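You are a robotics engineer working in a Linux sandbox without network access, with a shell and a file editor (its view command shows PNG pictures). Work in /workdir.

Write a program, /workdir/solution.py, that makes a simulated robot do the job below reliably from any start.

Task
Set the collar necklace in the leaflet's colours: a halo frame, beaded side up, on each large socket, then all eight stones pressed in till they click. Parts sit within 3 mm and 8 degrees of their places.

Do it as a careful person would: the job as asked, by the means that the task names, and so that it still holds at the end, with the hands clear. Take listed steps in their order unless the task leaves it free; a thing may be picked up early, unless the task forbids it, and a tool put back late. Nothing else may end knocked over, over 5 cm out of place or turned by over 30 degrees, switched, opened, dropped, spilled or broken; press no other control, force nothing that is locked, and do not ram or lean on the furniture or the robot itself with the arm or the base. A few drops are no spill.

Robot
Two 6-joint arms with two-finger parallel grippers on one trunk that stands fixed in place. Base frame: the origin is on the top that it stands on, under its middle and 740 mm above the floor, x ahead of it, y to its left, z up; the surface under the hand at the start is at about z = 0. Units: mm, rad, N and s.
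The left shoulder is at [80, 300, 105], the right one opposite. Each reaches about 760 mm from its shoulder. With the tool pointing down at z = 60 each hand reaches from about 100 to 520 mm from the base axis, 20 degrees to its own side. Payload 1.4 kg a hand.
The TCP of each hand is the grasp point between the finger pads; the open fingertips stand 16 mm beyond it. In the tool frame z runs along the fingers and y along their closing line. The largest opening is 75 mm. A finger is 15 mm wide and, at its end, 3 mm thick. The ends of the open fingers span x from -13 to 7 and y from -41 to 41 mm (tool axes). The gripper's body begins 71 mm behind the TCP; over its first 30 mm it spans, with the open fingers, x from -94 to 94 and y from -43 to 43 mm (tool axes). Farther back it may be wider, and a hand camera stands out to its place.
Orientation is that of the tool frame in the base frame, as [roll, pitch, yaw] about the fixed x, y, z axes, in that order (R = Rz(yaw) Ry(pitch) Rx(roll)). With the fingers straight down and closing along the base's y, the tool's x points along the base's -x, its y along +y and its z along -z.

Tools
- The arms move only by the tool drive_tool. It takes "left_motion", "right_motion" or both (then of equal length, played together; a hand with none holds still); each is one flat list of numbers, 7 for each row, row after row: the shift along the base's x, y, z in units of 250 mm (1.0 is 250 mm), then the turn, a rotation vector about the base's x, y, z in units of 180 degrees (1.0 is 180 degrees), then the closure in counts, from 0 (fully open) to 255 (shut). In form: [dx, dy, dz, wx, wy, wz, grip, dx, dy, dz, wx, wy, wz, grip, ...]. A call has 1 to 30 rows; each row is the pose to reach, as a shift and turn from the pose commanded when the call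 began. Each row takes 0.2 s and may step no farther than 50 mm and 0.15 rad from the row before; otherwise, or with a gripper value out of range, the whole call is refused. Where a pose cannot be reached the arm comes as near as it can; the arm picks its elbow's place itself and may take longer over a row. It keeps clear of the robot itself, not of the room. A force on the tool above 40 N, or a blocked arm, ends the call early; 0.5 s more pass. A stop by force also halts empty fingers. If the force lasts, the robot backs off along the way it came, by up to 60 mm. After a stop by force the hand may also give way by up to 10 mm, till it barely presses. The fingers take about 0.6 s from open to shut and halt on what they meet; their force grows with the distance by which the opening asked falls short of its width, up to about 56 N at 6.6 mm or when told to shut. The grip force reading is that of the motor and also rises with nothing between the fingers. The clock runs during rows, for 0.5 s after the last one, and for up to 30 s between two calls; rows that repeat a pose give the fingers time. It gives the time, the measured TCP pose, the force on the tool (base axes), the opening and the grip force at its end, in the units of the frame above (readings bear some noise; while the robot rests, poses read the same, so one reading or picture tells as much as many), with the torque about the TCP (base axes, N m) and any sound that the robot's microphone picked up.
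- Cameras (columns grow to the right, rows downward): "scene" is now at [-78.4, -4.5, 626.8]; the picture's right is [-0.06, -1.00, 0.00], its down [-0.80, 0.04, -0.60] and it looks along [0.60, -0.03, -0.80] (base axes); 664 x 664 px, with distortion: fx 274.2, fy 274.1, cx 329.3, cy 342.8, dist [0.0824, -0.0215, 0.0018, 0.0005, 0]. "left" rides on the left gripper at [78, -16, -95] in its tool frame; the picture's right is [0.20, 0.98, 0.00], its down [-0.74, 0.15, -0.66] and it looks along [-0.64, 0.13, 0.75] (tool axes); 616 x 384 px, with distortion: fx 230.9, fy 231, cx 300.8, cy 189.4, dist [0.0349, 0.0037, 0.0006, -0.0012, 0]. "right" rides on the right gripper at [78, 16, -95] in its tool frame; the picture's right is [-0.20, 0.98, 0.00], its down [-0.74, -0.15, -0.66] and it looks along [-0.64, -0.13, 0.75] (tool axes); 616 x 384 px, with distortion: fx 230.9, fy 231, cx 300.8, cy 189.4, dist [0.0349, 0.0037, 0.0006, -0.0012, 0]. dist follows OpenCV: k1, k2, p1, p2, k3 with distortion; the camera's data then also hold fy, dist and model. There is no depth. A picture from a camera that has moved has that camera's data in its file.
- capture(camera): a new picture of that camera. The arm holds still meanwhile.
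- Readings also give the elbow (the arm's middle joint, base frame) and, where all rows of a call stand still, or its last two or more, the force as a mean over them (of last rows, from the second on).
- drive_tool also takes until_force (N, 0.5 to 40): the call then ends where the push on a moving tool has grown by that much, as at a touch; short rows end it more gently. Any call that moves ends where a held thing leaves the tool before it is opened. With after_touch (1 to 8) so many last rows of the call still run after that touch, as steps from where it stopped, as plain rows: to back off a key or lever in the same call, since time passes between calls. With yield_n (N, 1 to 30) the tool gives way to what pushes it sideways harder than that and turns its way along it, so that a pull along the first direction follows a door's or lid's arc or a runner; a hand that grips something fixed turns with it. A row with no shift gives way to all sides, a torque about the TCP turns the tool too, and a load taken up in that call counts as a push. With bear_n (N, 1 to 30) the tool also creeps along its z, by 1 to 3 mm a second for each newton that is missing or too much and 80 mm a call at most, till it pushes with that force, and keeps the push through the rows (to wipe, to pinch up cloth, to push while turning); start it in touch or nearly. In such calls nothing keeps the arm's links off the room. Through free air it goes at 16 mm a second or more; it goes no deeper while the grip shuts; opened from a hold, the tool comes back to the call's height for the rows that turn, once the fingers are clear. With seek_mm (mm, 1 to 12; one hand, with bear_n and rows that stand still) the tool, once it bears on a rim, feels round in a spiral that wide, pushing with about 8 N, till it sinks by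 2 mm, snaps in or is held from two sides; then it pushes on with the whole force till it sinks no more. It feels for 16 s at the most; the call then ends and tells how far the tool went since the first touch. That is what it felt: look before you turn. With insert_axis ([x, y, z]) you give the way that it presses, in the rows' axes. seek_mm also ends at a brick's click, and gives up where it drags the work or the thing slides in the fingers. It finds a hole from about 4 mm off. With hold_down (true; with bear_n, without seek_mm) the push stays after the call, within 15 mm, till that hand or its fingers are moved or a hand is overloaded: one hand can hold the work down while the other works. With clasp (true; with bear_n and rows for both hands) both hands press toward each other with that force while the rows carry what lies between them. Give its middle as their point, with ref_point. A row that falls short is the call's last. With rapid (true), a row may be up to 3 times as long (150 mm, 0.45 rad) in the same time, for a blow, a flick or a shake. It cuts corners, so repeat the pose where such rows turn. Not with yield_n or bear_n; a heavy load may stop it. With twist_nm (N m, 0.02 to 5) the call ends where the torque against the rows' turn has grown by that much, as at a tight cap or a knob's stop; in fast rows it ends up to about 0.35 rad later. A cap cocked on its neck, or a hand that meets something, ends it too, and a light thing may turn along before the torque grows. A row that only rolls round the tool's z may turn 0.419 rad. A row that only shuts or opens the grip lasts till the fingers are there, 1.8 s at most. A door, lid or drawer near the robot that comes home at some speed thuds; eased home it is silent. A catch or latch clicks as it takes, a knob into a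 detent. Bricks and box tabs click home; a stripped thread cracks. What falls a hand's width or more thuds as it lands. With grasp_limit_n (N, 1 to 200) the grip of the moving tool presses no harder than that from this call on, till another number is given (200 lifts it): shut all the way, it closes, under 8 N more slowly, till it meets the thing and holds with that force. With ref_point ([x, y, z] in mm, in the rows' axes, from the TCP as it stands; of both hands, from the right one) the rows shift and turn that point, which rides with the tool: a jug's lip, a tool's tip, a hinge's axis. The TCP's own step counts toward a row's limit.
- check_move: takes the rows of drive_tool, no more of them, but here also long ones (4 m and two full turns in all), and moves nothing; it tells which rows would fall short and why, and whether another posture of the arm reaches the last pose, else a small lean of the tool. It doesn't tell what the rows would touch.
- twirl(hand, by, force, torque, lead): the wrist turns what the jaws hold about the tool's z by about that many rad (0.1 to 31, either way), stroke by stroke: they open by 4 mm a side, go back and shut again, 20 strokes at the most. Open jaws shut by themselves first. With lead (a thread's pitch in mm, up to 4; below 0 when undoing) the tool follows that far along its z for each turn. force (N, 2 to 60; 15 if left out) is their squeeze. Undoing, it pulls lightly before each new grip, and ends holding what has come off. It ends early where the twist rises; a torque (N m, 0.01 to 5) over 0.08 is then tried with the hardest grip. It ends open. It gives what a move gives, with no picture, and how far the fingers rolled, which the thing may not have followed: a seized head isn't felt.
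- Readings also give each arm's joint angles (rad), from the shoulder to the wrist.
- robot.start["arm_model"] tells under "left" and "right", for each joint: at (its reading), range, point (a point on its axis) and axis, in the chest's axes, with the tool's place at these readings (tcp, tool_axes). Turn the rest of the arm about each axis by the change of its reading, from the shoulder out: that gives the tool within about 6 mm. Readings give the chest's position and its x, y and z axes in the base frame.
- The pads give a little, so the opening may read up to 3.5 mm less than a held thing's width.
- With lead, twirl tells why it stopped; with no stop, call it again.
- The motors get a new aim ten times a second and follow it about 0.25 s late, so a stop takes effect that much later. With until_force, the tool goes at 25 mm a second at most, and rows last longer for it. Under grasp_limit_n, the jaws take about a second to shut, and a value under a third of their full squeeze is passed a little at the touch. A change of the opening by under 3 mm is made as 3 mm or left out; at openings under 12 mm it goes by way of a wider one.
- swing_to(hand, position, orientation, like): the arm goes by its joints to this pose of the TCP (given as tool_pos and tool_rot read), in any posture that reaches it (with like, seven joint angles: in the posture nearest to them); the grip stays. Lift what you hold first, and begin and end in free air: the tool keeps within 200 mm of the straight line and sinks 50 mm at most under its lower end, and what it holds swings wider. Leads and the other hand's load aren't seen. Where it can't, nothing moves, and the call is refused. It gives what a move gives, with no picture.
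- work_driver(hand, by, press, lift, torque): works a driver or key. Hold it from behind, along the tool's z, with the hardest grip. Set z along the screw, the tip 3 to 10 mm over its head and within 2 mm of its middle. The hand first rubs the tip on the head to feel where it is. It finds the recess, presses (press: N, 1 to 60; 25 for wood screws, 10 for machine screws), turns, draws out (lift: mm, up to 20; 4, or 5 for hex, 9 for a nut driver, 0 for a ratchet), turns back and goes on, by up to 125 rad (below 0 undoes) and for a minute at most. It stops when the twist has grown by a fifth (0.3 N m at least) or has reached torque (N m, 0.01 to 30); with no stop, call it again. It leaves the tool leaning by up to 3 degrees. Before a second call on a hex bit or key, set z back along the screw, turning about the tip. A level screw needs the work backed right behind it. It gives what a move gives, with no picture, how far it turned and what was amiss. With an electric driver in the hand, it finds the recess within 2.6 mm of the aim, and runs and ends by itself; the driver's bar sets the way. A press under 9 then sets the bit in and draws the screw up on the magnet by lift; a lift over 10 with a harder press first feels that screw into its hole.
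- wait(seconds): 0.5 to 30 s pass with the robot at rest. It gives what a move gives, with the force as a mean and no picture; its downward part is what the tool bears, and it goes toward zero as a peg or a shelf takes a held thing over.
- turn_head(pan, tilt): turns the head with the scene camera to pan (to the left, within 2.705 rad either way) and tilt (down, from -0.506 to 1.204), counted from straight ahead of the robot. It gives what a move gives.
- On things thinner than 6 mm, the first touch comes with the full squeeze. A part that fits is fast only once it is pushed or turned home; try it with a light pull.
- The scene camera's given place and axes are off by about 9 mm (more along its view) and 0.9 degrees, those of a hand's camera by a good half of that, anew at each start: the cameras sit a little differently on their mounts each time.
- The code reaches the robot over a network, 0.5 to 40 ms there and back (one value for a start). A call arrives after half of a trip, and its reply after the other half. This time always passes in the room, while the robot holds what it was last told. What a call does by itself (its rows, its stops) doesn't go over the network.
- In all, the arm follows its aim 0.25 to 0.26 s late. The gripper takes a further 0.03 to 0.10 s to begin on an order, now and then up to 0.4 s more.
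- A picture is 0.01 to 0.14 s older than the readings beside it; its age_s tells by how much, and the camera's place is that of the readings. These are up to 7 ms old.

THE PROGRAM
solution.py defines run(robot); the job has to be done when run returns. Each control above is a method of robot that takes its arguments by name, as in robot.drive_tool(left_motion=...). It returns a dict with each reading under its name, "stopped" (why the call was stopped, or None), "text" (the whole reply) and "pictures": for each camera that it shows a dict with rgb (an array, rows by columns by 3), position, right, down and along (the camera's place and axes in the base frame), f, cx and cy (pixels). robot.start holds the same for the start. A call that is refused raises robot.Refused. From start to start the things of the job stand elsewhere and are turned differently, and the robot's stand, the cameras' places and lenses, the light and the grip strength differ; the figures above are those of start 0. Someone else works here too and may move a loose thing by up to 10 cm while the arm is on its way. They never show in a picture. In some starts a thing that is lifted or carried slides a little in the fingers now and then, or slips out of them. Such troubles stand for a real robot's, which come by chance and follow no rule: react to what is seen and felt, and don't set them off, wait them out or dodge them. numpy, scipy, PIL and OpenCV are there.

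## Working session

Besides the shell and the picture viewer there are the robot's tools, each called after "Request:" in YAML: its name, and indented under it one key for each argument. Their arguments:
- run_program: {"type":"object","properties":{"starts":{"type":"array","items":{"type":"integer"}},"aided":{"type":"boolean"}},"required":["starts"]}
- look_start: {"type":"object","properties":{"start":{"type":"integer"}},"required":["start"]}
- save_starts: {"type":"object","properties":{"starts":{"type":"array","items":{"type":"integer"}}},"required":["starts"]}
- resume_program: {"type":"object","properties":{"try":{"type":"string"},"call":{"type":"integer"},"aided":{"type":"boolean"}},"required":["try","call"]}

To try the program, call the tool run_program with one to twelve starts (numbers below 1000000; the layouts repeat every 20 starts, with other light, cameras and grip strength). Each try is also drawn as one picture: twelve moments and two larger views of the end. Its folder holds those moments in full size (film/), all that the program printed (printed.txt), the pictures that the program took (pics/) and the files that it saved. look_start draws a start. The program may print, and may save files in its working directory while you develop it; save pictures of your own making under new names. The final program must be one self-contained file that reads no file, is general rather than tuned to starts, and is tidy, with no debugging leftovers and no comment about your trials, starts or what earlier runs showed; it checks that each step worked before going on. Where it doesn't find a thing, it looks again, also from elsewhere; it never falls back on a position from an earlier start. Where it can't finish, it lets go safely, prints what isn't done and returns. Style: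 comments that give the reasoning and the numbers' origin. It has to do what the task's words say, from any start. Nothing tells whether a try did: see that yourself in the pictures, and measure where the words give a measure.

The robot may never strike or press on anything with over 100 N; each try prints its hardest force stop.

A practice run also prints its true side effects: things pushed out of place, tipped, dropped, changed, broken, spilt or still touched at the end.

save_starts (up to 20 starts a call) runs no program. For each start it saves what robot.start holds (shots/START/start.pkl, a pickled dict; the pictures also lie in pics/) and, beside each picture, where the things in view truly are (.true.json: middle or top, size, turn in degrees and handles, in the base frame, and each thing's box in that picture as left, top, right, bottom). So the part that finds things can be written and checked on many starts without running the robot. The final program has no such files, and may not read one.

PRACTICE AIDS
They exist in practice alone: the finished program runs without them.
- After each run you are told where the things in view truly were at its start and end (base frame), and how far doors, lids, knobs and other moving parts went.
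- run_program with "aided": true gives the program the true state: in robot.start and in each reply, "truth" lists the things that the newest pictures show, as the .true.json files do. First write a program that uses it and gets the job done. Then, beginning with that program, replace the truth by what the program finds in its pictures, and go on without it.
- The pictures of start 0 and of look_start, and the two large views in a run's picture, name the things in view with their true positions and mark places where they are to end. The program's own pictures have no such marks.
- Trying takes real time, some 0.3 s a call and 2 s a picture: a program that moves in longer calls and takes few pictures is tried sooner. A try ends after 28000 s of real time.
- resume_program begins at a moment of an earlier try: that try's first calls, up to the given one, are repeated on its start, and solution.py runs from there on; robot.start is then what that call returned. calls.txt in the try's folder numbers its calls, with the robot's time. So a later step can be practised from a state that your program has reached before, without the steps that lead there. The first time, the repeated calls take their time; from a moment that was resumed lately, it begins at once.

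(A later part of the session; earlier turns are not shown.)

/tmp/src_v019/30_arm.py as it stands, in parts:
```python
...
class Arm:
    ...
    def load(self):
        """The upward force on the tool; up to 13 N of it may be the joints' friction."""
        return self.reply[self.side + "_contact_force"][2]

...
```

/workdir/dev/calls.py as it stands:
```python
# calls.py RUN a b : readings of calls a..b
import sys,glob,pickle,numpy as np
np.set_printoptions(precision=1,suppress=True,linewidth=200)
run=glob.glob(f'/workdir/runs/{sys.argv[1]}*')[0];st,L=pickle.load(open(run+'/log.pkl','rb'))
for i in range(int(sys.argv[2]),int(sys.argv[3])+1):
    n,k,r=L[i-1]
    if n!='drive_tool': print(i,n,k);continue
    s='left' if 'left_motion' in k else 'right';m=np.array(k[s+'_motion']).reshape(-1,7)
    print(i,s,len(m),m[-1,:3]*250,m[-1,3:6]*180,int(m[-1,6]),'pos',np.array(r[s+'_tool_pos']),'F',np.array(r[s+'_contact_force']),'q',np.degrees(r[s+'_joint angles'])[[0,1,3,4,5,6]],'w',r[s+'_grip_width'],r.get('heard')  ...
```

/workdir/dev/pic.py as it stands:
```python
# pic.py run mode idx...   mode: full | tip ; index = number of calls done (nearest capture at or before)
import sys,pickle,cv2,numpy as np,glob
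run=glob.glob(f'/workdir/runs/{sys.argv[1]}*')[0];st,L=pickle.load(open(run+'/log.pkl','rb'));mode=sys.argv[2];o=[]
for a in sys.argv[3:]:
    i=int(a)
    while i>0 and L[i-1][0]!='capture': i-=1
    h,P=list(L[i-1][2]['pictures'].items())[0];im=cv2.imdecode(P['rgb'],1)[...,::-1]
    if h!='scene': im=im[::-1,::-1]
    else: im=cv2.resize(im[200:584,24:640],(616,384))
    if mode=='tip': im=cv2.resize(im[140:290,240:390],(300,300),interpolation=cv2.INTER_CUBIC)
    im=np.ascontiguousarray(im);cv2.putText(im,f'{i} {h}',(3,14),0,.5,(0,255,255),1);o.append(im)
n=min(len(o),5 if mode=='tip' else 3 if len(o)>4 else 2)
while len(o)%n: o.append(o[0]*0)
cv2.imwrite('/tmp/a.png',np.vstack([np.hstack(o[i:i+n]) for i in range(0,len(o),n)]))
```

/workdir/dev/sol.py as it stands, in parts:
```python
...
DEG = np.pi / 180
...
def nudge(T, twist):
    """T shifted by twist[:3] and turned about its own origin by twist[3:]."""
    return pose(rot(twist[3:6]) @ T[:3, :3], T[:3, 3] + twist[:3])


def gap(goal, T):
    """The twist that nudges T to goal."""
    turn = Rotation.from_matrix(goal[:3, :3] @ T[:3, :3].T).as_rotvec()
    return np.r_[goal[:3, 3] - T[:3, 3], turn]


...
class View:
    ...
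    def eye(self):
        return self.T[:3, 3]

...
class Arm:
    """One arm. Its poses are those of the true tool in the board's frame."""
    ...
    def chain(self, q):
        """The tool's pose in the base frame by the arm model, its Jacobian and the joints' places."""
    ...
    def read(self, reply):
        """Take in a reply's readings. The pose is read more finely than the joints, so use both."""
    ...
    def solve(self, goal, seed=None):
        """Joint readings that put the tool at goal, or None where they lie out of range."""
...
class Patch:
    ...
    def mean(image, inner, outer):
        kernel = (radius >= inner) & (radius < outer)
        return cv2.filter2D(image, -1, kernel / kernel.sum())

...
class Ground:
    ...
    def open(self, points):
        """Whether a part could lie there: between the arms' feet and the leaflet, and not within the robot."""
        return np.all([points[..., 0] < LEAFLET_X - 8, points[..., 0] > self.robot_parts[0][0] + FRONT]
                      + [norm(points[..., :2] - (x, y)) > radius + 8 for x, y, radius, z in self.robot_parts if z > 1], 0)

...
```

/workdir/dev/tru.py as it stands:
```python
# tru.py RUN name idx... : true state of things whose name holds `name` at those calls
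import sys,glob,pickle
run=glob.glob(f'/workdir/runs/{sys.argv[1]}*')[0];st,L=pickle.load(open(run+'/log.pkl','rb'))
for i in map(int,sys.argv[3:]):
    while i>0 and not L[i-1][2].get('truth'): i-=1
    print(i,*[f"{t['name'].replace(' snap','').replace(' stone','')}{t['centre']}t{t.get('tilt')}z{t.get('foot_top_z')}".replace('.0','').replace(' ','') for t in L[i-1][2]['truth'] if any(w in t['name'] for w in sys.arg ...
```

```bash
cd /workdir && python3 dev/calls.py 036_start282 890 900 | cut -c1-220; python3 dev/calls.py 036_start284 303 312| cut -c1-220; python3 dev/calls.py 036_start290 398 407| cut -c1-220;  python3 dev/calls.py 036_start290 634 659| cut -c1-220
```

```text
890 capture {'camera': 'left'}
891 left 8 [0. 0. 0.] [0. 0. 0.] 255 pos [401.3 -26.6  35.6] F [ 2.1 -1.3  0.1] q [ 46.8  55.7  42.4  78.4  88.3 -42.9] w 12.2  
892 left 4 [0. 0. 0.] [0. 0. 0.] 255 pos [401.3 -26.8  36. ] F [-0.4 -0.6 -0.4] q [ 46.8  55.7  42.3  78.4  88.3 -42.9] w 11.5  
893 capture {'camera': 'left'}
894 left 6 [-1.4  0.7 16.7] [ 0.7  0.6 -0.5] 255 pos [413.3 -39.7  59.4] F [-5.9  7.1 -2.4] q [ 46.8  57.9  32.8  81.7  88.3 -43.3] w 11.5  
895 left 3 [0. 0. 0.] [0. 0. 0.] 255 pos [413.4 -39.7  59.4] F [-5.   6.6 -3.1] q [ 46.8  57.9  32.7  81.7  88.3 -43.3] w 11.5  
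896 left 18 [-226.1  115.5    0.8] [ 1.1  6.1 30.4] 255 pos [176.1  87.9  54.3] F [ 2.7 -2.9  1.3] q [ 58.3   4.9 115.9  58.9  85.2  -1.6] w 11.5  
897 left 3 [0. 0. 0.] [0. 0. 0.] 255 pos [176.   88.   54.3] F [ 2.8 -1.5  0. ] q [ 58.3   4.9 115.9  58.9  85.2  -1.6] w 11.5  
898 left 9 [14.  -9.6  5.9] [-0.8 -3.1 31.1] 255 pos [186.6  77.7  61.4] F [ 1.  -2.  -0.1] q [ 55.1   3.3 115.5  57.5  88.4  25.6] w 11.5  
899 left 4 [ -0.2   1.7 -26.8] [ 1.4  1.3 -0.7] 255 pos [189.   78.8  38.6] F [-0.7  0.   1.6] q [ 54.5   5.3 118.8  52.6  88.3  25.2] w 11.5  
900 capture {'camera': 'left'}
303 capture {'camera': 'left'}
304 left 2 [-0.3 -2.2  8.3] [-1.2 -0.5 -0.1] 255 pos [ 251.3 -131.    33.4] F [  6.2 -12.4   4.2] q [65.9 58.6 37.4 79.2 90.7  4. ] w 28.3  
305 left 4 [0. 0. 0.] [0. 0. 0.] 255 pos [ 251.8 -130.4   33. ] F [ 3.2 -6.1  3.3] q [65.8 58.6 37.6 79.2 90.6  4. ] w 29.0  
306 left 5 [0. 0. 0.] [0. 0. 0.] 122 pos [ 251.5 -129.9   33. ] F [0.7 1.2 0.8] q [65.9 58.5 37.6 79.2 90.8  4. ] w 38.8  
307 left 7 [-0.3  3.5 25.4] [ 0.2  0.  -0.2] 122 pos [ 262.1 -151.7   57.4] F [-3.9  8.5 -3.3] q [65.8 59.8 29.3 79.9 90.8  4. ] w 38.8  
308 left 3 [0. 0. 0.] [0. 0. 0.] 122 pos [ 262.2 -151.8   57.4] F [-4.4  8.4 -4.3] q [65.8 59.8 29.3 79.9 90.8  4. ] w 38.8  
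309 left 15 [ 24.1 216.3  20.3] [ 4.1  1.8 15.3] 187 pos [272.5  85.5  74. ] F [ 2.5 -4.8  0.9] q [46.  17.8 95.8 67.2 91.  -0.7] w 19.9  
310 left 3 [0. 0. 0.] [0. 0. 0.] 187 pos [272.5  85.5  74. ] F [ 1.8 -3.1 -0.9] q [46.  17.7 95.8 67.2 91.  -0.7] w 19.9  
311 left 11 [  2.3 -26.8   9.1] [-18.1 -13.2 -30.3] 187 pos [277.6  62.9  82.9] F [ 2.  -3.1  1.3] q [ 48.    1.4 112.9  45.3  84.1 -27.5] w 19.9  
312 capture {'camera': 'left'}
398 capture {'camera': 'right'}
399 right 8 [-44.1 127.   -7.6] [ 0.2  2.4 20.2] 255 pos [ 293.9 -167.4   50.6] F [-1.4 -1.2 -2.1] q [ 34.5   9.4 111.5  59.7  88.4 -39.4] w 28.1  
400 right 2 [  1.5  -2.3 -12.7] [-0.7 -0.8 -0.1] 255 pos [ 297.7 -165.9   42.8] F [ 0.1 -1.1  0.8] q [ 34.5  10.  112.5  57.2  88.8 -39.4] w 28.1  
401 capture {'camera': 'right'}
402 right 5 [ -0.8   1.2 -11.7] [0.4 0.2 0.1] 255 pos [ 297.4 -165.    36.8] F [1.  1.2 6.6] q [ 34.8  10.7 113.2  56.   88.8 -39.2] w 28.1  
403 right 4 [ 0.6 -1.7 -2.7] [-0.1  0.1  0.5] 255 pos [ 297.9 -166.    36.5] F [2.6 1.9 9. ] q [ 34.5  10.7 113.3  56.   88.8 -39.4] w 28.1  
404 right 2 [ 0.6 -2.3 -2.6] [ 0.   0.  -0.4] 255 pos [ 298.2 -166.7   36.3] F [ 1.5  3.1 11.1] q [ 34.4  10.6 113.4  55.8  88.8 -39.5] w 28.1  
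405 right 2 [-2.   1.7 -2.5] [-0.  -0.  -0.1] 255 pos [ 297.8 -166.3   36.3] F [ 2.9  2.3 12.2] q [ 34.6  10.6 113.5  55.8  88.9 -39.4] w 28.1  
406 right 3 [2.5 0.4 7.7] [ 0.4 -0.8  0.1] 255 pos [ 297.6 -167.8   36.8] F [1.6 1.3 8.3] q [ 34.5   9.9 114.1  55.4  89.1 -39.4] w 28.1  
407 right 4 [ 0.5 -0.4 22.6] [ 0.6 -1.2  0.4] 255 pos [ 296.1 -169.6   46.2] F [-2.5 -0.2 -1.6] q [ 34.3   8.3 113.6  57.   89.1 -39.6] w 28.1  
634 capture {'camera': 'right'}
635 right 2 [ 0.3 -0.2  4.2] [ 0.2 -0.4 -0.1] 156 pos [399.2 -55.4  29.3] F [ 0.2 -0.1 -0.9] q [35.  44.4 64.6 69.5 88.4  1.5] w 29.3  
636 right 2 [-0.1 -0.7  0.9] [-0.   0.  -0.1] 156 pos [399.5 -55.7  29.5] F [ 1.3  2.  -0.6] q [35.  44.4 64.6 69.5 88.4  1.5] w 29.3  
637 right 3 [ 0.2  0.9 -5.4] [-0.2  0.2  0.1] 156 pos [398.4 -55.7  28.1] F [-3.8 -3.7 -0.4] q [35.1 44.4 64.9 69.4 88.4  1.5] w 29.3  
638 capture {'camera': 'right'}
639 right 2 [0.5 0.3 4.7] [ 0.3 -0.5 -0. ] 156 pos [398.6 -55.7  28.6] F [ 3.1  1.8 -0.5] q [35.1 44.4 64.8 69.4 88.5  1.5] w 29.3  
640 right 2 [-0.2 -0.1  1.4] [ 0.  -0.1  0. ] 156 pos [398.4 -55.6  28.7] F [ 0.5  0.4 -1.5] q [35.1 44.3 64.8 69.4 88.5  1.5] w 29.3  
641 right 3 [-1.3 -0.1 -6.7] [-0.5  0.6  0.1] 156 pos [398.9 -54.4  28.3] F [ 1.3  0.6 -0.1] q [35.2 44.4 64.9 69.1 88.5  1.5] w 29.3  
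642 capture {'camera': 'right'}
643 right 2 [-0.  -0.   4.5] [ 0.2 -0.3 -0. ] 156 pos [398.8 -55.1  28.4] F [ 2.6  2.1 -0.4] q [35.1 44.3 64.9 69.3 88.5  1.5] w 29.3  
644 right 2 [-0.2 -0.1  1.6] [ 0.1 -0.1  0. ] 156 pos [398.6 -55.3  28.6] F [ 0.3  1.2 -0.3] q [35.1 44.3 64.9 69.4 88.5  1.5] w 29.3  
645 right 2 [-0.1 -0.1  1.5] [ 0.1 -0.1  0. ] 156 pos [398.4 -54.9  29.3] F [ 2.4  2.7 -0.4] q [35.2 44.2 64.9 69.4 88.5  1.5] w 29.3  
646 right 3 [ 0.1  0.8 -7.1] [-0.3  0.5  0.1] 156 pos [398.4 -54.6  27.8] F [1.2 0.6 0. ] q [35.2 44.3 65.2 69.  88.5  1.5] w 29.3  
647 capture {'camera': 'right'}
648 right 2 [0.2 0.1 4.9] [ 0.3 -0.4  0. ] 156 pos [398.3 -55.1  28.1] F [-1.6  0.  -1.1] q [35.1 44.2 65.2 69.1 88.5  1.5] w 29.3  
649 right 2 [-0. -0.  2.] [ 0.1 -0.2 -0. ] 156 pos [398.6 -54.8  28.6] F [ 2.3  2.5 -0.5] q [35.2 44.2 65.2 69.  88.5  1.5] w 29.3  
650 right 3 [ 0.1  0.1 -7.7] [-0.3  0.5  0. ] 156 pos [399.2 -54.5  27.8] F [5.5 4.  1.6] q [35.1 44.2 65.2 68.7 88.5  1.5] w 29.3  
651 capture {'camera': 'right'}
652 right 2 [ 0.5 -1.3  4.9] [ 0.2 -0.3 -0.2] 156 pos [399.2 -55.   28.2] F [ 3.   2.5 -1.3] q [35.1 44.1 65.3 68.8 88.5  1.5] w 29.3  
653 right 2 [-0.5 -0.3  2. ] [ 0.  -0.1  0. ] 156 pos [399.  -55.6  28.5] F [ 1.9  1.4 -1. ] q [35.  44.1 65.3 68.9 88.5  1.5] w 29.3  
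654 right 3 [ 0.4  0.8 -7. ] [-0.2  0.4  0.1] 156 pos [399.6 -55.4  27.6] F [3.5 4.  1.4] q [35.  44.2 65.3 68.7 88.5  1.5] w 29.3  
655 capture {'camera': 'right'}
656 right 2 [-0.1 -0.1  4.6] [ 0.2 -0.3 -0. ] 156 pos [399.2 -55.3  27.8] F [ 1.9  0.7 -0.8] q [35.1 44.1 65.3 68.8 88.5  1.5] w 29.3  
657 right 3 [ 0.2  0.4 -5.2] [-0.2  0.3  0. ] 156 pos [400.  -55.8  27.3] F [5.2 3.6 3.4] q [35.  44.2 65.4 68.6 88.5  1.4] w 29.3  
658 capture {'camera': 'right'}
659 right 3 [ 0.9 -0.5 -0.6] [ 0.1 -0.1 -0.1] 156 pos [399.7 -55.3  27.5] F [3.2 2.6 1.5] q [35.  44.1 65.4 68.7 88.5  1.5] w 29.3  
```

```bash
cd /workdir && cat > dev/relax.py <<'EOF'
import sys,glob,pickle,re,numpy as np
sys.path.insert(0,'/workdir/dev')
import sol
from sol import *
np.set_printoptions(precision=2,suppress=True,linewidth=200)
R=[];Tch=[]
for run in sorted(sum([glob.glob(f'/workdir/runs/{r}*') for r in sys.argv[1:]],[])):
    st,L=pickle.load(open(run+'/log.pkl','rb'))
    class Rb: start=st
    arms={s:Arm(Rb,s,np.eye(4)) for s in('left','right')}
    lastq={};prev=None
    for i,(n,k,r) in enumerate(L):
        if n!='drive_tool': continue
        s='left' if 'left_motion' in k else 'right';m=np.array(k[s+'_motion']).reshape(-1,7);a=arms[s]
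        a.read(r);q=a.q
        if s in lastq:
            J=a.chain(lastq[s])[1];cmd=np.linalg.solve(J,np.r_[m[-1,:3]*250,m[-1,3:6]*np.pi])
            if len(m)==3 and np.allclose(m[1],m[2]) and np.allclose(m[0,:3]*2,m[1,:3],atol=1e-3) and L[i+1][0]=='capture' and m[0,6]<250 and np.abs(cmd).max()<3*DEG:
                R.append(np.r_[cmd/DEG,(q-lastq[s])/DEG,np.array(r[s+'_tool_pos'])[2]-lastp[2],prev is not None and i-prev[0]<6 and 1 or 0,prev[1] if prev is not None and i-prev[0]<6 else np.zeros(6)])
                prev=i,(q-lastq[s])/DEG
            if len(m)==8 and m[0,6]==255 and not m[:,:6].any():
                Tch.append(np.r_[(q-lastq[s])/DEG,np.array(r[s+'_tool_pos'])-lastp,prev[1] if prev else np.zeros(6)])
        lastq[s]=q;lastp=np.array(r[s+'_tool_pos'])
R=np.array(R);T=np.array(Tch);print(len(R),len(T))
print('relax dq mean',R[:,6:13].mean(0),'std',R[:,6:13].std(0))
X=np.c_[R[:,:6],np.ones(len(R))]
for j in range(7): 
    c=np.linalg.lstsq(X,R[:,6+j],rcond=None)[0];print(j,c,'res',(R[:,6+j]-X@c).std().round(2))
rep=R[:,13]>0
print('corr with previous relax',[np.corrcoef(R[rep,6+j],R[rep,14+j])[0,1].round(2) for j in range(6)])
print('touch dq mean',T[:,:9].mean(0),'std',T[:,:9].std(0))
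print('corr touch/relax',[np.corrcoef(T[:,j],T[:,9+j])[0,1].round(2) for j in range(6)])
EOF
python3 dev/relax.py 036; python3 - <<'EOF'
import pickle
st,L=pickle.load(open('/workdir/runs/036_start284/log.pkl','rb'))
r=L[306][2]
print({k:v for k,v in r.items() if k not in('text','truth','pictures')})
import numpy as np
np.set_printoptions(precision=1,suppress=True)
print(np.array(L[306][1]['left_motion']).reshape(-1,7)*[250,250,250,180,180,180,1])
EOF
```

```text
351 180
relax dq mean [ 0.01 -0.01  0.01 -0.03  0.01  0.   -0.04] std [0.09 0.06 0.15 0.15 0.05 0.05 0.63]
0 [ 0.34  0.   -0.01 -0.03 -0.02 -0.    0.01] res 0.06
1 [-0.01  0.03 -0.05 -0.05 -0.01 -0.04 -0.01] res 0.06
2 [ 0.09  0.09  0.15  0.04 -0.03 -0.03  0.03] res 0.13
3 [-0.05 -0.08 -0.11  0.05 -0.    0.03 -0.04] res 0.14
4 [-0.01 -0.   -0.   -0.    0.12  0.01  0.01] res 0.05
5 [ 0.05  0.    0.02 -0.01 -0.01  0.06  0.  ] res 0.04
6 [-0.29 -0.51 -0.33  0.18  0.11  0.24 -0.11] res 0.5
corr with previous relax [np.float64(0.53), np.float64(0.65), np.float64(0.64), np.float64(0.64), np.float64(0.12), np.float64(0.16)]
touch dq mean [-0.   -0.01  0.01 -0.05 -0.   -0.    0.13 -0.05 -0.  ] std [0.06 0.05 0.13 0.15 0.05 0.05 0.39 0.35 0.52]
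corr touch/relax [np.float64(-0.29), np.float64(0.08), np.float64(-0.41), np.float64(-0.3), np.float64(-0.29), np.float64(-0.22)]
{'stopped': None, 'time_s': 400.8, 'left_tool_pos': [262.1, -151.7, 57.4], 'left_tool_rot': [3.141, 0.192, 2.063], 'left_contact_force': [-3.9, 8.5, -3.3], 'left_wrist_torque': [-0.62, -0.27, 0.04], 'left_grip_width': 38.8, 'left_gripper_force': 0.1, 'left_joint angles': [1.148, 1.044, 0.0, 0.511, 1.395, 1.585, 0.07], 'left_elbow': [162.0, 74.2, 238.1], 'right_tool_pos': [251.9, -329.6, 139.7], 'right_tool_rot': [-3.129, 0.421, 2.988], 'right_contact_force': [0.2, 0.6, 0.1], 'right_wrist_torque': [-0.03, -0.03, -0.01], 'right_grip_width': 19.2, 'right_gripper_force': 0.1, 'right_joint angles': [-0.14, -0.524, 0.0, 2.161, 1.084, 1.588, 0.012], 'right_elbow': [-50.9, -284.0, 334.1], "left joints allow a turn about the tool's z of": [2.094, -1.92], 'chest position': [0.1, 0.1, 105.1], 'chest axes': [[1.0, 0.0, 0.0], [0.0, 1.0, 0.0], [0.0, 0.0, 1.0]], 'head pan, tilt': [-0.176, 1.011]}
[[  0.5   1.2   2.8   0.2   0.   -0.2 122. ]
 [  0.5   1.4   7.3   0.2   0.   -0.2 122. ]
 [  0.4   1.7  11.9   0.2   0.   -0.2 122. ]
 [  0.2   2.2  16.4   0.2   0.   -0.2 122. ]
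 [ -0.    2.8  20.9   0.2   0.   -0.2 122. ]
 [ -0.3   3.5  25.4   0.2   0.   -0.2 122. ]
 [ -0.3   3.5  25.4   0.2   0.   -0.2 122. ]]
```

```bash
cd /workdir && cat > dev/cmd.py <<'EOF'
# cmd.py RUN side a b : the summed command against the measured pose, in joint space
import sys,glob,pickle,re,numpy as np
sys.path.insert(0,'/workdir/dev')
from sol import *
np.set_printoptions(precision=2,suppress=True,linewidth=200)
run=glob.glob(f'/workdir/runs/{sys.argv[1]}*')[0];s=sys.argv[2]
st,L=pickle.load(open(run+'/log.pkl','rb'))
class Rb: start=st
a=Arm(Rb,s,np.eye(4));C=a.chain(a.q)[0]
for i,(n,k,r) in enumerate(L,1):
    if n!='drive_tool' or s+'_motion' not in k: continue
    m=np.array(k[s+'_motion']).reshape(-1,7);C=nudge(C,np.r_[m[-1,:3]*250,m[-1,3:6]*np.pi]);a.read(r)
    if r['stopped']: C=a.chain(a.q)[0];print(i,r['stopped'])
    q=a.q.copy()
    for _ in range(10):
        T,J,_p=a.chain(q);q+=np.linalg.solve(J,gap(C,T))
    if int(sys.argv[3])<=i<=int(sys.argv[4]): print(i,len(m),'cmd-meas',gap(C,a.chain(a.q)[0])[:3],'joints',(q-a.q)/DEG,'q',(a.q/DEG).round(1),'F',r[s+'_contact_force'])
EOF
python3 dev/cmd.py 036_start284 left 280 312; python3 dev/cmd.py 036_start282 left 870 899
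```

```text
280 2 cmd-meas [ 0.78  0.52 -2.29] joints [-0.12  0.39 -0.08 -0.06  0.04  0.04] q [48.1 33.2 81.5 58.9 90.5 -8.7] F [-2.2, 3.3, 0.2]
281 2 cmd-meas [ 0.78  1.59 -3.07] joints [-0.25  0.51 -0.06  0.07 -0.02  0.03] q [48.  33.1 81.5 58.6 90.6 -8.7] F [1.0, -1.7, 0.7]
282 2 cmd-meas [ 1.08  2.76 -3.55] joints [-0.39  0.6  -0.08  0.22 -0.    0.04] q [47.9 33.1 81.5 58.6 90.6 -8.7] F [-1.7, 0.8, 0.7]
283 2 cmd-meas [ 1.09  1.51 -4.  ] joints [-0.26  0.71 -0.15  0.05  0.03  0.1 ] q [47.6 33.1 81.6 58.9 90.5 -8.8] F [-1.8, 1.0, 0.4]
284 3 cmd-meas [-0.35  0.88  0.82] joints [-0.09 -0.16  0.06  0.17 -0.09  0.05] q [47.8 33.1 81.4 58.7 90.6 -8.7] F [4.8, -5.4, 0.6]
286 8 cmd-meas [-0.07  0.58  1.08] joints [-0.09 -0.19  0.04  0.11 -0.09  0.05] q [47.8 33.1 81.5 58.8 90.6 -8.7] F [0.8, -0.3, -0.1]
287 4 cmd-meas [-0.07  0.58  1.08] joints [-0.09 -0.19  0.04  0.11 -0.09  0.05] q [47.8 33.1 81.5 58.8 90.6 -8.7] F [2.0, -2.1, -0.1]
289 6 cmd-meas [ 1.38 -2.08  8.51] joints [ 0.05 -0.92 -0.58  0.23 -0.05 -0.16] q [47.9 32.2 77.7 63.5 90.6 -8.8] F [0.5, -0.5, -1.6]
291 10 cmd-meas [-3.63 -2.34 -4.44] joints [ 0.39  1.28 -1.32  0.67 -0.28  0.36] q [65.8 54.6 38.5 80.  90.6  4.1] F [-2.5, 7.7, -1.7]
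292 4 cmd-meas [-1.85 -2.13  6.19] joints [ 0.32 -0.64 -0.28  0.1   0.14  0.39] q [65.9 54.  42.2 76.7 91.   4.1] F [4.2, -8.0, 2.0]
294 4 cmd-meas [-1.17 -0.39 -8.2 ] joints [ 0.16  1.29 -0.47  0.09  0.05  0.1 ] q [65.9 54.1 44.1 74.7 90.8  4.1] F [-2.5, 3.9, 0.2]
296 2 cmd-meas [-1.52 -0.13 -8.33] joints [ 0.18  1.31 -0.47  0.17  0.04  0.11] q [65.9 54.3 44.1 74.6 90.8  4.1] F [-0.9, 2.3, 1.2]
297 2 cmd-meas [-1.85 -0.58 -4.74] joints [ 0.25  0.74 -0.25  0.07  0.09  0.19] q [65.8 54.9 43.9 75.  90.8  4. ] F [-3.0, 7.0, -1.4]
298 2 cmd-meas [-1.34  0.15 -0.24] joints [ 0.14 -0.52  1.02 -0.61  0.03  0.09] q [65.9 55.  42.6 75.6 90.8  4.1] F [1.6, -3.5, 0.6]
299 2 cmd-meas [-1.46  0.26 -6.78] joints [ 0.16  0.79  0.15 -0.18  0.09  0.21] q [65.9 55.1 43.5 76.3 90.8  4. ] F [-3.2, 7.2, -0.8]
300 4 cmd-meas [-1.15  0.26 -5.42] joints [ 0.09  0.34  0.65 -0.48 -0.02  0.16] q [65.7 58.8 36.2 80.2 90.7  3.9] F [-3.9, 9.1, -1.5]
302 5 cmd-meas [ -0.36   2.02 -10.88] joints [-0.04  1.48 -0.17  0.14  0.06  0.04] q [65.9 59.  37.  79.6 90.6  4. ] F [-2.6, 6.4, 0.8]
304 2 cmd-meas [-0.57  0.61 -3.95] joints [ 0.04  0.54 -0.07  0.09  0.03  0.07] q [65.9 58.6 37.4 79.2 90.6  4. ] F [6.2, -12.4, 4.2]
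305 4 cmd-meas [-1.07 -0.08 -3.52] joints [ 0.14  0.56 -0.22  0.1   0.07  0.06] q [65.8 58.6 37.6 79.2 90.6  4. ] F [3.2, -6.1, 3.3]
306 5 cmd-meas [-0.75 -0.47 -3.57] joints [ 0.05  0.6  -0.29  0.04 -0.14  0.07] q [65.9 58.6 37.6 79.2 90.8  4. ] F [0.7, 1.2, 0.8]
307 7 cmd-meas [-11.64  24.82  -2.6 ] joints [ 0.04  0.96 -0.9   6.91 -0.1  -0.24] q [65.8 59.8 29.3 79.9 90.8  4. ] F [-3.9, 8.5, -3.3]
308 3 cmd-meas [-11.71  24.86  -2.59] joints [ 0.05  0.96 -0.9   6.92 -0.1  -0.24] q [65.8 59.8 29.3 79.9 90.8  4. ] F [-4.4, 8.4, -4.3]
309 15 cmd-meas [2.14 3.95 1.24] joints [-0.51 -0.8   0.68 -0.39  0.38 -0.64] q [46.  17.8 95.8 67.2 91.  -0.7] F [2.5, -4.8, 0.9]
310 3 cmd-meas [2.2  3.9  1.13] joints [-0.51 -0.76  0.66 -0.38  0.38 -0.64] q [46.  17.7 95.8 67.2 91.  -0.7] F [1.8, -3.1, -0.9]
311 11 cmd-meas [-0.84 -0.26  1.23] joints [-0.11 -0.78  0.65 -0.57 -0.63 -0.61] q [ 48.    1.4 112.9  45.3  84.1 -27.5] F [2.0, -3.1, 1.3]
870 2 cmd-meas [ 1.33 -0.69  6.5 ] joints [-0.06 -0.98  0.27 -0.31 -0.01 -0.01] q [ 46.5  55.7  42.4  78.8  88.3 -42.6] F [0.7, -0.8, -0.9]
871 2 cmd-meas [ 1.84 -1.09  6.63] joints [-0.07 -1.01  0.29 -0.47  0.   -0.04] q [ 46.5  55.7  42.4  78.7  88.3 -42.6] F [2.6, -3.6, 1.6]
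872 3 cmd-meas [ 1.16 -1.04  3.8 ] joints [ 0.03 -0.44 -0.08 -0.17  0.12 -0.04] q [ 46.5  55.6  42.4  78.9  88.3 -42.6] F [-6.2, 6.3, -1.8]
874 8 cmd-meas [-0.05  0.2   2.41] joints [ 0.03 -0.42  0.22 -0.04  0.11 -0.02] q [ 46.5  55.6  42.1  78.8  88.3 -42.6] F [2.9, -3.5, 1.3]
875 4 cmd-meas [-0.06  0.14  2.48] joints [ 0.03 -0.42  0.21 -0.04  0.11 -0.02] q [ 46.5  55.6  42.1  78.8  88.3 -42.6] F [2.2, -3.2, 1.1]
876 5 cmd-meas [0.25 0.02 2.54] joints [ 0.05 -0.36  0.1  -0.02  0.21 -0.03] q [ 46.5  55.6  42.2  78.8  88.2 -42.6] F [0.9, -0.9, 0.0]
878 2 cmd-meas [-0.59 -0.52  0.67] joints [ 0.16 -0.1   0.04  0.01  0.18  0.03] q [ 46.7  55.7  42.3  78.7  88.2 -42.7] F [1.0, -0.7, 0.7]
879 2 cmd-meas [-1.24 -0.65 -0.11] joints [ 0.23 -0.02  0.09  0.03  0.2   0.02] q [ 46.7  55.6  42.2  78.6  88.2 -42.7] F [4.4, -4.5, -0.2]
880 2 cmd-meas [-1.62 -1.16  1.  ] joints [ 0.31 -0.01 -0.18  0.26  0.2   0.03] q [ 46.8  55.7  42.5  78.4  88.2 -42.7] F [2.9, -2.9, 0.9]
881 2 cmd-meas [-1.19 -2.2   0.01] joints [ 0.31  0.05 -0.1  -0.09  0.07  0.06] q [ 46.9  55.6  42.4  78.8  88.3 -42.7] F [-3.4, 4.5, -1.0]
882 3 cmd-meas [-0.12 -0.14  2.15] joints [ 0.06 -0.5   0.44 -0.24  0.08 -0.1 ] q [ 46.9  55.6  41.9  79.1  88.4 -42.7] F [2.1, -0.7, 1.7]
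884 2 cmd-meas [-0.2  -1.49  0.2 ] joints [ 0.18  0.01 -0.06 -0.16  0.11  0.07] q [ 46.9  55.7  42.4  78.7  88.3 -42.8] F [1.7, -1.0, 0.8]
885 2 cmd-meas [-0.51 -1.55  3.41] joints [ 0.2  -0.9   0.86 -0.7   0.1   0.13] q [ 46.9  55.6  41.5  78.9  88.4 -42.9] F [-0.3, 1.3, -0.9]
886 2 cmd-meas [-1.6   0.65 -2.12] joints [0.13 0.14 0.27 0.09 0.13 0.05] q [ 47.   55.8  42.1  79.   88.3 -42.8] F [1.1, -1.4, 0.9]
887 2 cmd-meas [ 0.42 -0.42 -3.23] joints [ 0.04  0.32  0.16 -0.39  0.14  0.15] q [ 46.8  55.7  42.2  79.   88.3 -42.9] F [-8.5, 9.0, -2.1]
888 2 cmd-meas [-0.21  0.28 -2.71] joints [ 0.04  0.3   0.1  -0.1   0.16  0.09] q [ 46.8  55.8  42.3  78.4  88.3 -42.8] F [0.9, -0.6, 0.7]
889 3 cmd-meas [0.47 0.02 3.19] joints [-0.04 -0.52  0.22 -0.13  0.02  0.01] q [ 46.9  55.8  42.   78.5  88.4 -42.9] F [2.5, -3.1, 0.3]
891 8 cmd-meas [ 0.57 -1.33  4.32] joints [ 0.11 -0.43 -0.2  -0.01  0.14  0.  ] q [ 46.8  55.7  42.4  78.4  88.3 -42.9] F [2.1, -1.3, 0.1]
892 4 cmd-meas [ 0.49 -1.05  3.92] joints [ 0.07 -0.43 -0.11 -0.04  0.1   0.04] q [ 46.8  55.7  42.3  78.4  88.3 -42.9] F [-0.4, -0.6, -0.4]
894 6 cmd-meas [-12.94  12.44  -2.68] joints [ 0.16 -0.11  1.01  3.49  0.14 -0.02] q [ 46.8  57.9  32.8  81.7  88.3 -43.3] F [-5.9, 7.1, -2.4]
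895 3 cmd-meas [-13.03  12.45  -2.69] joints [ 0.17 -0.13  1.05  3.48  0.13 -0.02] q [ 46.8  57.9  32.7  81.8  88.3 -43.3] F [-5.0, 6.6, -3.1]
896 18 cmd-meas [-1.79  0.26  3.25] joints [ 0.4  -0.8   0.02  0.38  0.25  0.58] q [ 58.3   4.9 115.9  58.9  85.2  -1.6] F [2.7, -2.9, 1.3]
897 3 cmd-meas [-1.72  0.19  3.25] joints [ 0.39 -0.79  0.01  0.38  0.25  0.57] q [ 58.3   4.9 115.9  58.9  85.2  -1.6] F [2.8, -1.5, 0.0]
898 9 cmd-meas [1.85 0.92 2.04] joints [-0.18 -0.93  0.37 -0.32  0.55  0.48] q [ 55.1   3.3 115.5  57.5  88.4  25.6] F [1.0, -2.0, -0.1]
899 4 cmd-meas [-0.79  1.59 -2.07] joints [0.13 0.39 0.12 0.14 0.29 0.  ] q [ 54.5   5.3 118.8  52.6  88.3  25.2] F [-0.7, 0.0, 1.6]
```

```bash
cd /workdir && cat > /tmp/scan.py <<'EOF'
import sys,glob,pickle,re,numpy as np
sys.path.insert(0,'/workdir/dev')
from sol import *
np.set_printoptions(precision=1,suppress=True,linewidth=200)
out=[]
for run in sorted(glob.glob('/workdir/runs/03[26]*')+glob.glob('/workdir/runs/028*')):
    ev=pickle.load(open(run+'/ev.pkl','rb'))
    for i,kind,k in ev:
        if kind=='follow' and k['goal'][3]>78*DEG: out.append((run[-12:],i,k['side'],k['goal']/DEG,(k['q']-k['goal'])/DEG))
st,L=pickle.load(open(run+'/log.pkl','rb'));print(np.degrees(st['arm_model']['left']['range']))
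out.sort(key=lambda o:-o[3][3])
for o in out[:45]: print(*o)
print(len(out))
EOF
python3 /tmp/scan.py
```

```text
[[-148.  173.]
 [ -88.  118.]
 [   0.    0.]
 [   2.  175.]
 [ -88.   88.]
 [   2.  178.]
 [-118.  118.]]
036_start284 307 left [65.9 60.3 27.9 87.2 90.8  4. ] [-0.1 -0.5  1.4 -7.2 -0.   0. ]
032_start263 822 right [28.7 36.2 93.5 85.8 78.4 26. ] [0. 0. 0. 0. 0. 0.]
032_start263 818 right [28.7 35.7 93.5 85.7 78.4 25.9] [ 0.1  0.6 -0.   0.  -0.   0.1]
032_start279 331 left [ 51.7  50.2  49.7  85.7  87.  -23.8] [ 0.  -0.1  0.8 -0.8 -0.  -0.1]
036_start282 848 left [ 46.5  59.3  33.   85.4  88.  -43.2] [ 0.2 -0.4  0.7 -3.6  0.1  0.1]
036_start282 894 left [ 46.7  57.3  34.3  84.9  88.3 -43. ] [ 0.1  0.6 -1.6 -3.1 -0.  -0.3]
032_start268 363 left [44.2 45.5 53.4 84.3 90.4 -0.8] [-0.2  0.4 -0.1  0.2  0.  -0. ]
032_start262 899 right [ 71.3  49.   51.3  84.1  96.5 -46.6] [-0.1 -0.4  1.6 -0.6  0.3  0.2]
032_start268 719 left [ 29.6  50.1  49.4  83.8  90.8 -60.1] [ 0.   0.5 -0.8  0.4 -0.1 -0.2]
032_start262 1489 left [ 46.8  56.4  36.5  83.8  88.4 -43. ] [ 0.   0.1  0.3 -1.2  0.5  0.3]
036_start284 471 left [52.9 38.1 81.9 83.6 79.1 18.3] [ 0.2 -0.3  0.6 -0.7  0.  -0. ]
032_start268 706 left [ 29.8  49.8  49.8  83.5  90.6 -60.2] [-0.1  1.3 -2.4  1.4 -0.3  0.3]
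036_start282 845 left [ 46.8  56.2  37.1  83.5  88.3 -42.9] [-0.2  0.9 -0.3 -0.9  0.3  0.3]
028_start246 869 left [ 37.4  52.5  44.7  83.4  89.6 -51. ] [ 0.1 -0.4  0.8 -0.5 -0.1  0.1]
032_start279 427 left [52.2 52.2 44.9 83.4 86.5  7.8] [ 0.2 -0.1  0.4 -0.4 -0.  -0.1]
032_start273 478 left [44.3 41.8 66.7 83.2 88.8  1.8] [-0.2  0.8 -0.7  0.1  0.1  0.5]
036_start280 359 left [53.1 52.  44.9 83.  88.7  5.4] [ 0.  -0.3  0.7 -0.3 -0.  -0. ]
036_start280 456 right [ 35.7  50.7  47.6  82.9  91.6 100.9] [ 0.1 -0.   0.5 -0.4 -0.   0. ]
036_start284 461 left [52.9 37.4 82.7 82.8 79.4 18.1] [-0.   0.   0.3 -0.2 -0.  -0.2]
032_start262 927 right [ 71.   48.   52.9  82.8  96.6 -46.6] [ 0.2  0.3 -0.1 -0.3  0.1  0. ]
032_start279 649 left [48.1 51.7 46.  82.8 86.6  3.9] [-0.2 -0.4  0.4  0.1  0.4 -0. ]
032_start279 415 left [52.4 51.9 45.5 82.7 86.6  7.8] [-0.1  0.1 -0.8  0.3  0.1  0.1]
032_start275 252 right [ 38.1  34.6  88.2  82.7  97.8 -17.1] [ 0.   0.1  0.1 -0.6 -0.  -0.2]
032_start276 716 right [  28.    49.3   50.7   82.7   90.6 -102.7] [-0.3  0.8 -1.3  1.  -0.6 -0.5]
036_start290 1190 right [18.2 39.6 80.  82.6 65.9 45. ] [ 0.1 -0.3  0.8 -0.7  0.   0. ]
032_start268 668 right [ 33.6  52.8  44.   82.5  91.1 -82.4] [ 0.1 -0.4  1.9 -1.1 -0.   0.1]
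032_start276 737 right [  28.1   48.7   51.6   82.4   90.8 -102.6] [-0.   0.   0.7 -0.6  0.  -0. ]
032_start268 703 left [ 23.7  44.2  58.7  82.3 105.4  99.3] [-0.   0.7 -0.9  0.7  0.  -0.2]
032_start278 224 left [55.1 52.4 44.7 82.3 89.1 -6.6] [ 0.2 -0.4  1.1 -0.6  0.1  0.2]
028_start246 842 left [ 37.6  51.9  45.5  82.3  89.3 -50.8] [-0.1 -0.5  0.8 -0.4 -0.2 -0.2]
036_start286 780 left [ 37.5  51.8  45.6  82.2  89.  -51. ] [-0.1 -0.1  0.5 -0.4 -0.1 -0.4]
032_start275 240 right [ 38.1  34.3  88.6  82.2  97.8 -17.3] [ 0.4  0.9  0.5 -0.4  0.2  0.6]
036_start290 1180 right [18.3 39.5 80.  82.2 66.1 45. ] [ 0.1  0.1  0.1 -0.2  0.1  0.2]
032_start262 900 right [ 71.3  49.   53.2  82.2  96.3 -46.6] [ 0.1  0.2 -0.2  0.   0.2 -0. ]
036_start291 512 left [ 31.   54.6  40.   82.1  91.2 -46.7] [ 0.2  0.2  0.9 -0.5  0.4  0.4]
032_start268 648 right [ 33.7  52.4  44.4  82.1  91.  -82.6] [-0.   1.3 -2.   1.1  0.3  0.4]
028_start244 539 left [64.4 56.  36.  82.1 90.9 17.9] [ 0.1 -0.1  0.1 -1.   0.   0. ]
028_start240 325 left [53.2 51.5 45.6 82.  88.7  5.4] [-0.1 -0.   0.2 -0.3 -0.  -0.1]
036_start280 425 right [ 35.6  50.1  48.8  82.   91.5 100.9] [-0.1  1.  -1.8  1.   0.  -0.3]
032_start276 444 right [ 30.4  48.7  51.8  82.   90.1 104.7] [-0.4 -0.7  2.1 -1.5 -0.7 -0.4]
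032_start268 393 left [43.7 46.2 56.1 82.  90.3 -1.1] [-0.  -0.1  0.6 -0.2  0.1  0. ]
032_start268 166 left [43.8 46.8 55.  81.9 90.3 -1. ] [ 0.3  0.8 -0.6  0.2 -0.   0.2]
032_start276 466 right [ 30.1  48.6  52.   81.9  90.1 105. ] [ 0.2  0.2  0.3 -0.3 -0.1 -0. ]
032_start273 479 left [44.2 41.8 67.6 81.9 88.7  1.8] [ 0.1  0.2 -0.3  0.5 -0.1  0.1]
032_start268 439 right [  41.2   58.9   34.9   81.9  101.  -110.3] [ 0.1  0.2 -0.1 -0.2  0.  -0. ]
204
```

```bash
cd /workdir && python3 dev/pic.py 036_start290 full 401 423 425 428 && python3 dev/tru.py 036_start290 pink,purple,teal 398 401 410 423 2>&1 | cut -c1-250; sed -n '/^\[38[0-9]\]/,/^\[47/p' runs/036_start290/notes.txt | grep -v "travel\|sight\|gauge" | cut -c1-200 | head -40
```

```text
398 teal[444,-59,15]t0z[8,21] pink[325,-102,15]t0z[8,21] purple[400,-58,15]t0z[8,21] pink[174,-109,19]t0z[12,25] teal[257,-31,15]t0z[8,21]
401 teal[444,-59,15]t0z[8,21] pink[325,-102,15]t0z[8,21] purple[400,-58,15]t0z[8,21] pink[174,-109,19]t0z[12,25] teal[257,-31,15]t0z[8,21]
410 teal[444,-59,15]t0z[8,21] pink[325,-102,15]t0z[8,21] purple[400,-58,15]t0z[8,21] pink[174,-109,19]t0z[12,25] teal[257,-31,15]t0z[8,21]
423 teal[444,-59,15]t0z[8,21] pink[325,-102,15]t0z[8,21] purple[400,-58,15]t0z[8,21] pink[174,-109,19]t0z[12,25] teal[257,-31,15]t0z[8,21]
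[382] frame? [-45.4  -38.71  12.7 ] 0.59 1.51 [ 0.04 -0.04]
[382] == handle gold frame [  19.8 -191.1   17.5] 0.00 -> 4
[382] grip gold frame 0.54 ('right', 55, 0, 1.2, 2.0, 9)
[387] steer 2 [-0.29 -0.32 -0.88]
[393] steer 3 [-0.17  0.72 -0.38]
[394] soft 28.90
[394] pinch [-0.44  0.53  0.4 ]
[405] !!  the right hand stays 5.5 mm off its aim
[406] down [-100.   90.    8.] 0.86 0.26 0.00
[412] steer 2 [0.75 0.52 0.06]
[414] touch [-0.76 -0.55  0.76]
[416] eased 28.90 6.70
[428] frame? [-93.57  76.34  10.4 ] 0.64 0.01 [ 0.21 -0.93]
[428] !!  the gold frame isn't where it was
[450] frame? [ 21.33 134.83  17.5 ] 0.05 0.01 [-0.06  0.22]
[450] frame? [ 21.59 191.45  17.5 ] 0.04 -0.01 [-0.04  0.2 ]
[450] frame? [-35.85 193.61  17.5 ] 0.02 -0.03 [-0.03  0.18]
[450] frame? [  21.26 -136.35   17.5 ] 0.22 -0.01 [-0.09  0.22]
[450] frame? [  21.22 -192.06   17.5 ] 0.17 -0.00 [-0.08  0.25]
[450] frame? [-20.19 -66.64  12.7 ] 0.10 -0.20 [ 0.02 -0.08]
[450] frame? [-93.58  76.23  10.4 ] 0.54 0.92 [ 0.25 -1.06]
[462] frame? [-93.43  76.3   10.4 ] 0.45 0.65 [ 0.26 -1.05]
[462] candidate teal large stone [-60.18  70.98  16.9 ] 0.00 0.91 3
[462] candidate pink large stone [ 7.76 -0.18 16.9 ] 0.00 0.94 0
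[462] candidate pink large stone [-143.17   -7.15   20.9 ] 0.00 1.12 4
[462] pale 1.00 [179.76 163.7  139.76]
[462] candidate white mini stone [ 10.27 188.41  17.81] 26.01 0.13 3
[462] pale 1.00 [159.37 148.58 130.8 ]
[462] candidate white mini stone [ 13.67 134.61  15.61] 66.04 0.14 3
[462] pale 0.57 [63.7  62.49 63.3 ]
[462] pale 0.77 [44.58 47.75 61.91]
[462] candidate white mini stone [ 18.8  177.66  16.07] 92.25 0.14 2
[462] pale 0.01 [90.95 75.87 54.42]
[462] pale 0.92 [73.8  60.83 51.98]
[462] candidate overturned large stone [-147.28  175.51    5.55] 113.44 0.15 2
[462] pale 0.00 [109.68  85.95  57.17]
[462] pale 0.00 [31.88 37.04 53.61]
[462] pale 0.31 [55.45 56.92 70.43]
[462] pale 0.11 [32.56 36.02 49.95]
[462] pale 0.53 [46.45 52.38 70.67]
```

View /tmp/a.png

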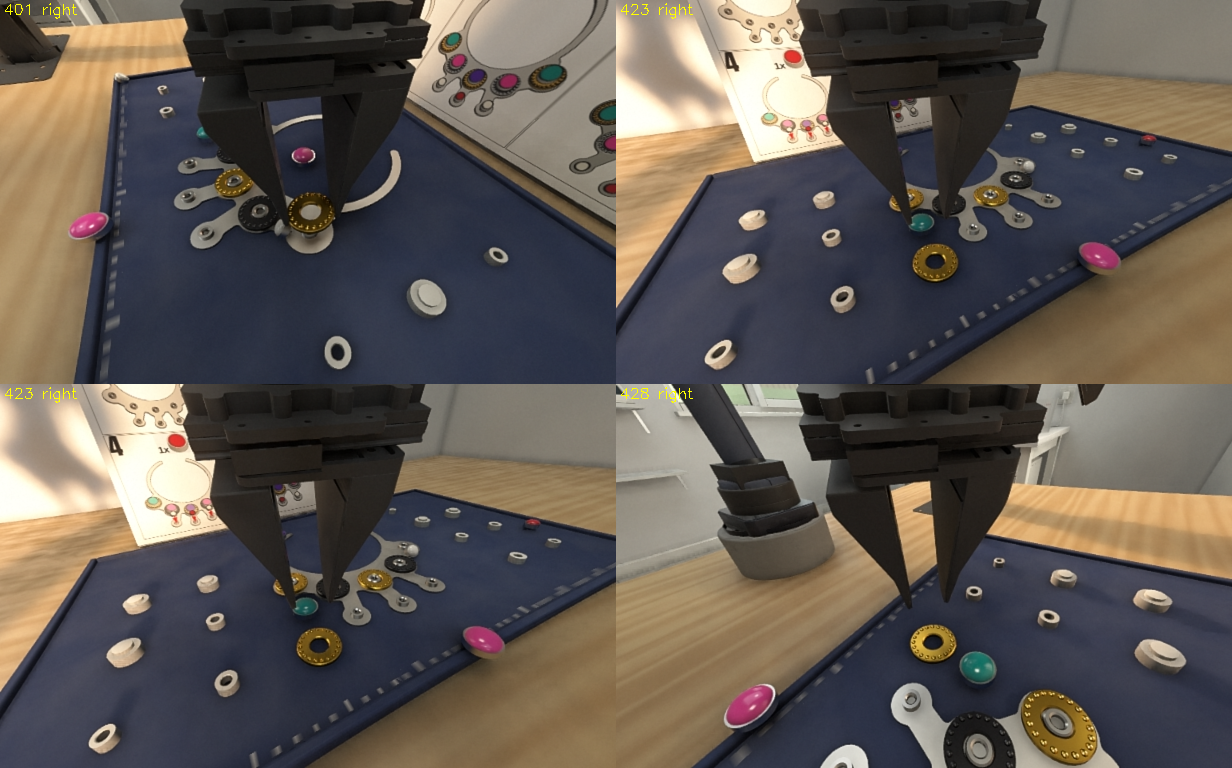

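```bash
cd /workdir && grep "candidate\|inspect\|stock" runs/036_start290/notes.txt | cut -c1-330 | head -75; grep -c . runs/036_start290/notes.txt
```

```text
[67] candidate teal large stone [-60.08  70.72  16.9 ] 0.00 0.86 3
[67] candidate pink large stone [ 7.93 -0.03 16.9 ] 0.00 0.97 4
[67] candidate pink large stone [-143.08   -6.9    20.9 ] 0.00 1.26 4
[67] candidate red mini stone [ -59.   -216.97   16.75] 0.00 1.18 2
[67] candidate teal large stone [126.6   42.95  16.9 ] 0.00 0.78 1
[67] candidate purple large stone [83.09 44.31 16.9 ] 0.00 0.63 4
[67] candidate white mini stone [-133.33  237.81   17.2 ] 31.35 0.46 2
[67] candidate white mini stone [-29.2  -52.    16.79] 53.99 0.35 4
[74] inspect teal large stone [126.6   42.95  16.9 ] -> ('teal large stone', array([127.05,  43.57,  16.9 ]), 0, 0.38)
[81] inspect white mini stone [-29.2  -52.    16.79] -> ('white mini stone', array([-29.31, -52.03,  16.53]), 52, 0.19)
[101] inspect white mini stone [-133.33  237.81   17.2 ] -> ('white mini stone', array([-133.29,  237.4 ,   16.74]), 34, 0.47)
[101] stock gold frame[ 20. 135.  18.]0 black frame[ 20. 191.  18.]0 gold frame[-36. 191.  18.]0 black frame[  20. -135.   18.]0 gold frame[  20. -191.   18.]0 teal large stone[-60.  71.  17.]0 pink large stone[ 8. -0. 17.]0 pink large stone[-143.   -7.   21.]0 red mini stone[ -59. -217.   17.]0 purple large stone[83. 44. 17.]0 
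[201] candidate teal large stone [-60.36  71.17  16.9 ] 0.00 1.01 3
[201] candidate pink large stone [ 8.08  0.01 16.9 ] 0.00 1.06 4
[201] candidate pink large stone [-142.96   -7.16   20.9 ] 0.00 1.20 4
[201] candidate red mini stone [ -59.07 -217.01   16.75] 0.00 1.03 4
[201] candidate purple large stone [83.27 43.85 16.9 ] 0.00 0.68 1
[201] candidate teal large stone [126.93  42.73  16.9 ] 0.00 0.91 3
[201] candidate white mini stone [-133.02  237.44   16.27] 33.64 0.52 3
[201] candidate white mini stone [-28.96 -51.95  16.73] 52.48 0.28 4
[201] candidate white mini stone [-232.96 -300.44    7.52] 33.79 0.47 0
[201] candidate white mini stone [ 84.06 -28.18  14.83] 90.93 0.14 3
[201] candidate overturned mini stone [-258.05 -344.29    3.04] 171.00 0.56 0
[201] candidate white mini stone [-142.6  -159.62   19.3 ] 69.00 0.38 1
[224] inspect white mini stone [-142.6  -159.62   19.3 ] -> ('white mini stone', array([-141.3 , -160.69,   18.55]), 90, 0.27)
[224] stock gold frame[ 20. 135.  18.]0 black frame[ 20. 191.  18.]0 gold frame[-36. 191.  18.]0 black frame[  20. -135.   18.]0 gold frame[  20. -191.   18.]0 teal large stone[-60.  71.  17.]0 pink large stone[ 8.  0. 17.]0 pink large stone[-143.   -7.   21.]0 red mini stone[ -59. -217.   17.]0 purple large stone[83. 44. 17.]0 
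[462] candidate teal large stone [-60.18  70.98  16.9 ] 0.00 0.91 3
[462] candidate pink large stone [ 7.76 -0.18 16.9 ] 0.00 0.94 0
[462] candidate pink large stone [-143.17   -7.15   20.9 ] 0.00 1.12 4
[462] candidate white mini stone [ 10.27 188.41  17.81] 26.01 0.13 3
[462] candidate white mini stone [ 13.67 134.61  15.61] 66.04 0.14 3
[462] candidate white mini stone [ 18.8  177.66  16.07] 92.25 0.14 2
[462] candidate overturned large stone [-147.28  175.51    5.55] 113.44 0.15 2
[462] stock red mini stone[ -59. -217.   17.]0 purple large stone[83. 44. 17.]0 teal large stone[127.  43.  17.]0 white mini stone[-133.  237.   16.]34 white mini stone[-141. -161.   19.]90 gold frame[-93.  76.  10.]0 teal large stone[-60.  71.  17.]0 pink large stone[ 8. -0. 17.]0 pink large stone[-143.   -7.   21.]0
[516] inspect teal large stone [-60.18  70.98  16.9 ] -> ('teal large stone', array([-60.33,  70.95,  16.9 ]), 0, 0.61)
[570] inspect pink large stone [ 7.76 -0.18 16.9 ] -> ('pink large stone', array([ 7.84, -0.25, 16.9 ]), 0, 0.61)
[615] inspect purple large stone [83.27 43.85 16.9 ] -> ('purple large stone', array([83.17, 43.76, 16.9 ]), 0, 0.49)
[667] inspect purple large stone [83.28 43.98 16.92] -> ('purple large stone', array([83.05, 44.09, 16.9 ]), 0, 0.53)
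[721] inspect pink large stone [-143.17   -7.15   20.9 ] -> ('pink large stone', array([-143.15,   -7.16,   20.9 ]), 0, 0.94)
[818] inspect teal large stone [126.93  42.73  16.9 ] -> ('teal large stone', array([127.01,  43.18,  16.9 ]), 0, 0.5)
[920] inspect white mini stone [-133.02  237.44   16.27] -> ('white mini stone', array([-133.52,  237.37,   17.08]), 32, 0.42)
[995] inspect white mini stone [-70.32  88.07  17.04] -> ('white mini stone', array([-71.36,  89.  ,  16.75]), 0, 0.44)
[1043] inspect red mini stone [ -59.07 -217.01   16.75] -> ('red mini stone', array([ -59.15, -217.07,   16.75]), 0, 0.78)
[1101] inspect white mini stone [-141.3  -160.69   18.55] -> ('white mini stone', array([-141.29, -161.06,   18.55]), 90, 0.25)
[1141] candidate overturned mini stone [-49.97 -56.53  11.15] 164.74 0.52 3
[1149] inspect overturned mini stone [-49.97 -56.53  11.15] -> ('overturned mini stone', array([-50.82, -56.71,  11.04]), 171, 0.46)
[1149] stock overturned mini stone[-51. -57.  11.]171
[1156] inspect overturned mini stone [-50.82 -56.71  11.04] -> ('overturned mini stone', array([-50.2 , -57.72,  10.68]), 167, 0.4)
[1196] inspect overturned mini stone [ 8.64  0.37 15.94] -> ('white mini stone', array([ 9.47, -0.74, 14.55]), 90, 0.34)
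[1203] inspect white mini stone [ 9.47 -0.74 14.55] -> ('white mini stone', array([ 9.01, -1.62, 14.55]), 90, 0.4)
[1241] inspect white mini stone [-0.45 20.44 18.96] -> ('white mini stone', array([ 0.69, 19.44, 16.75]), 0, 0.55)
718
```

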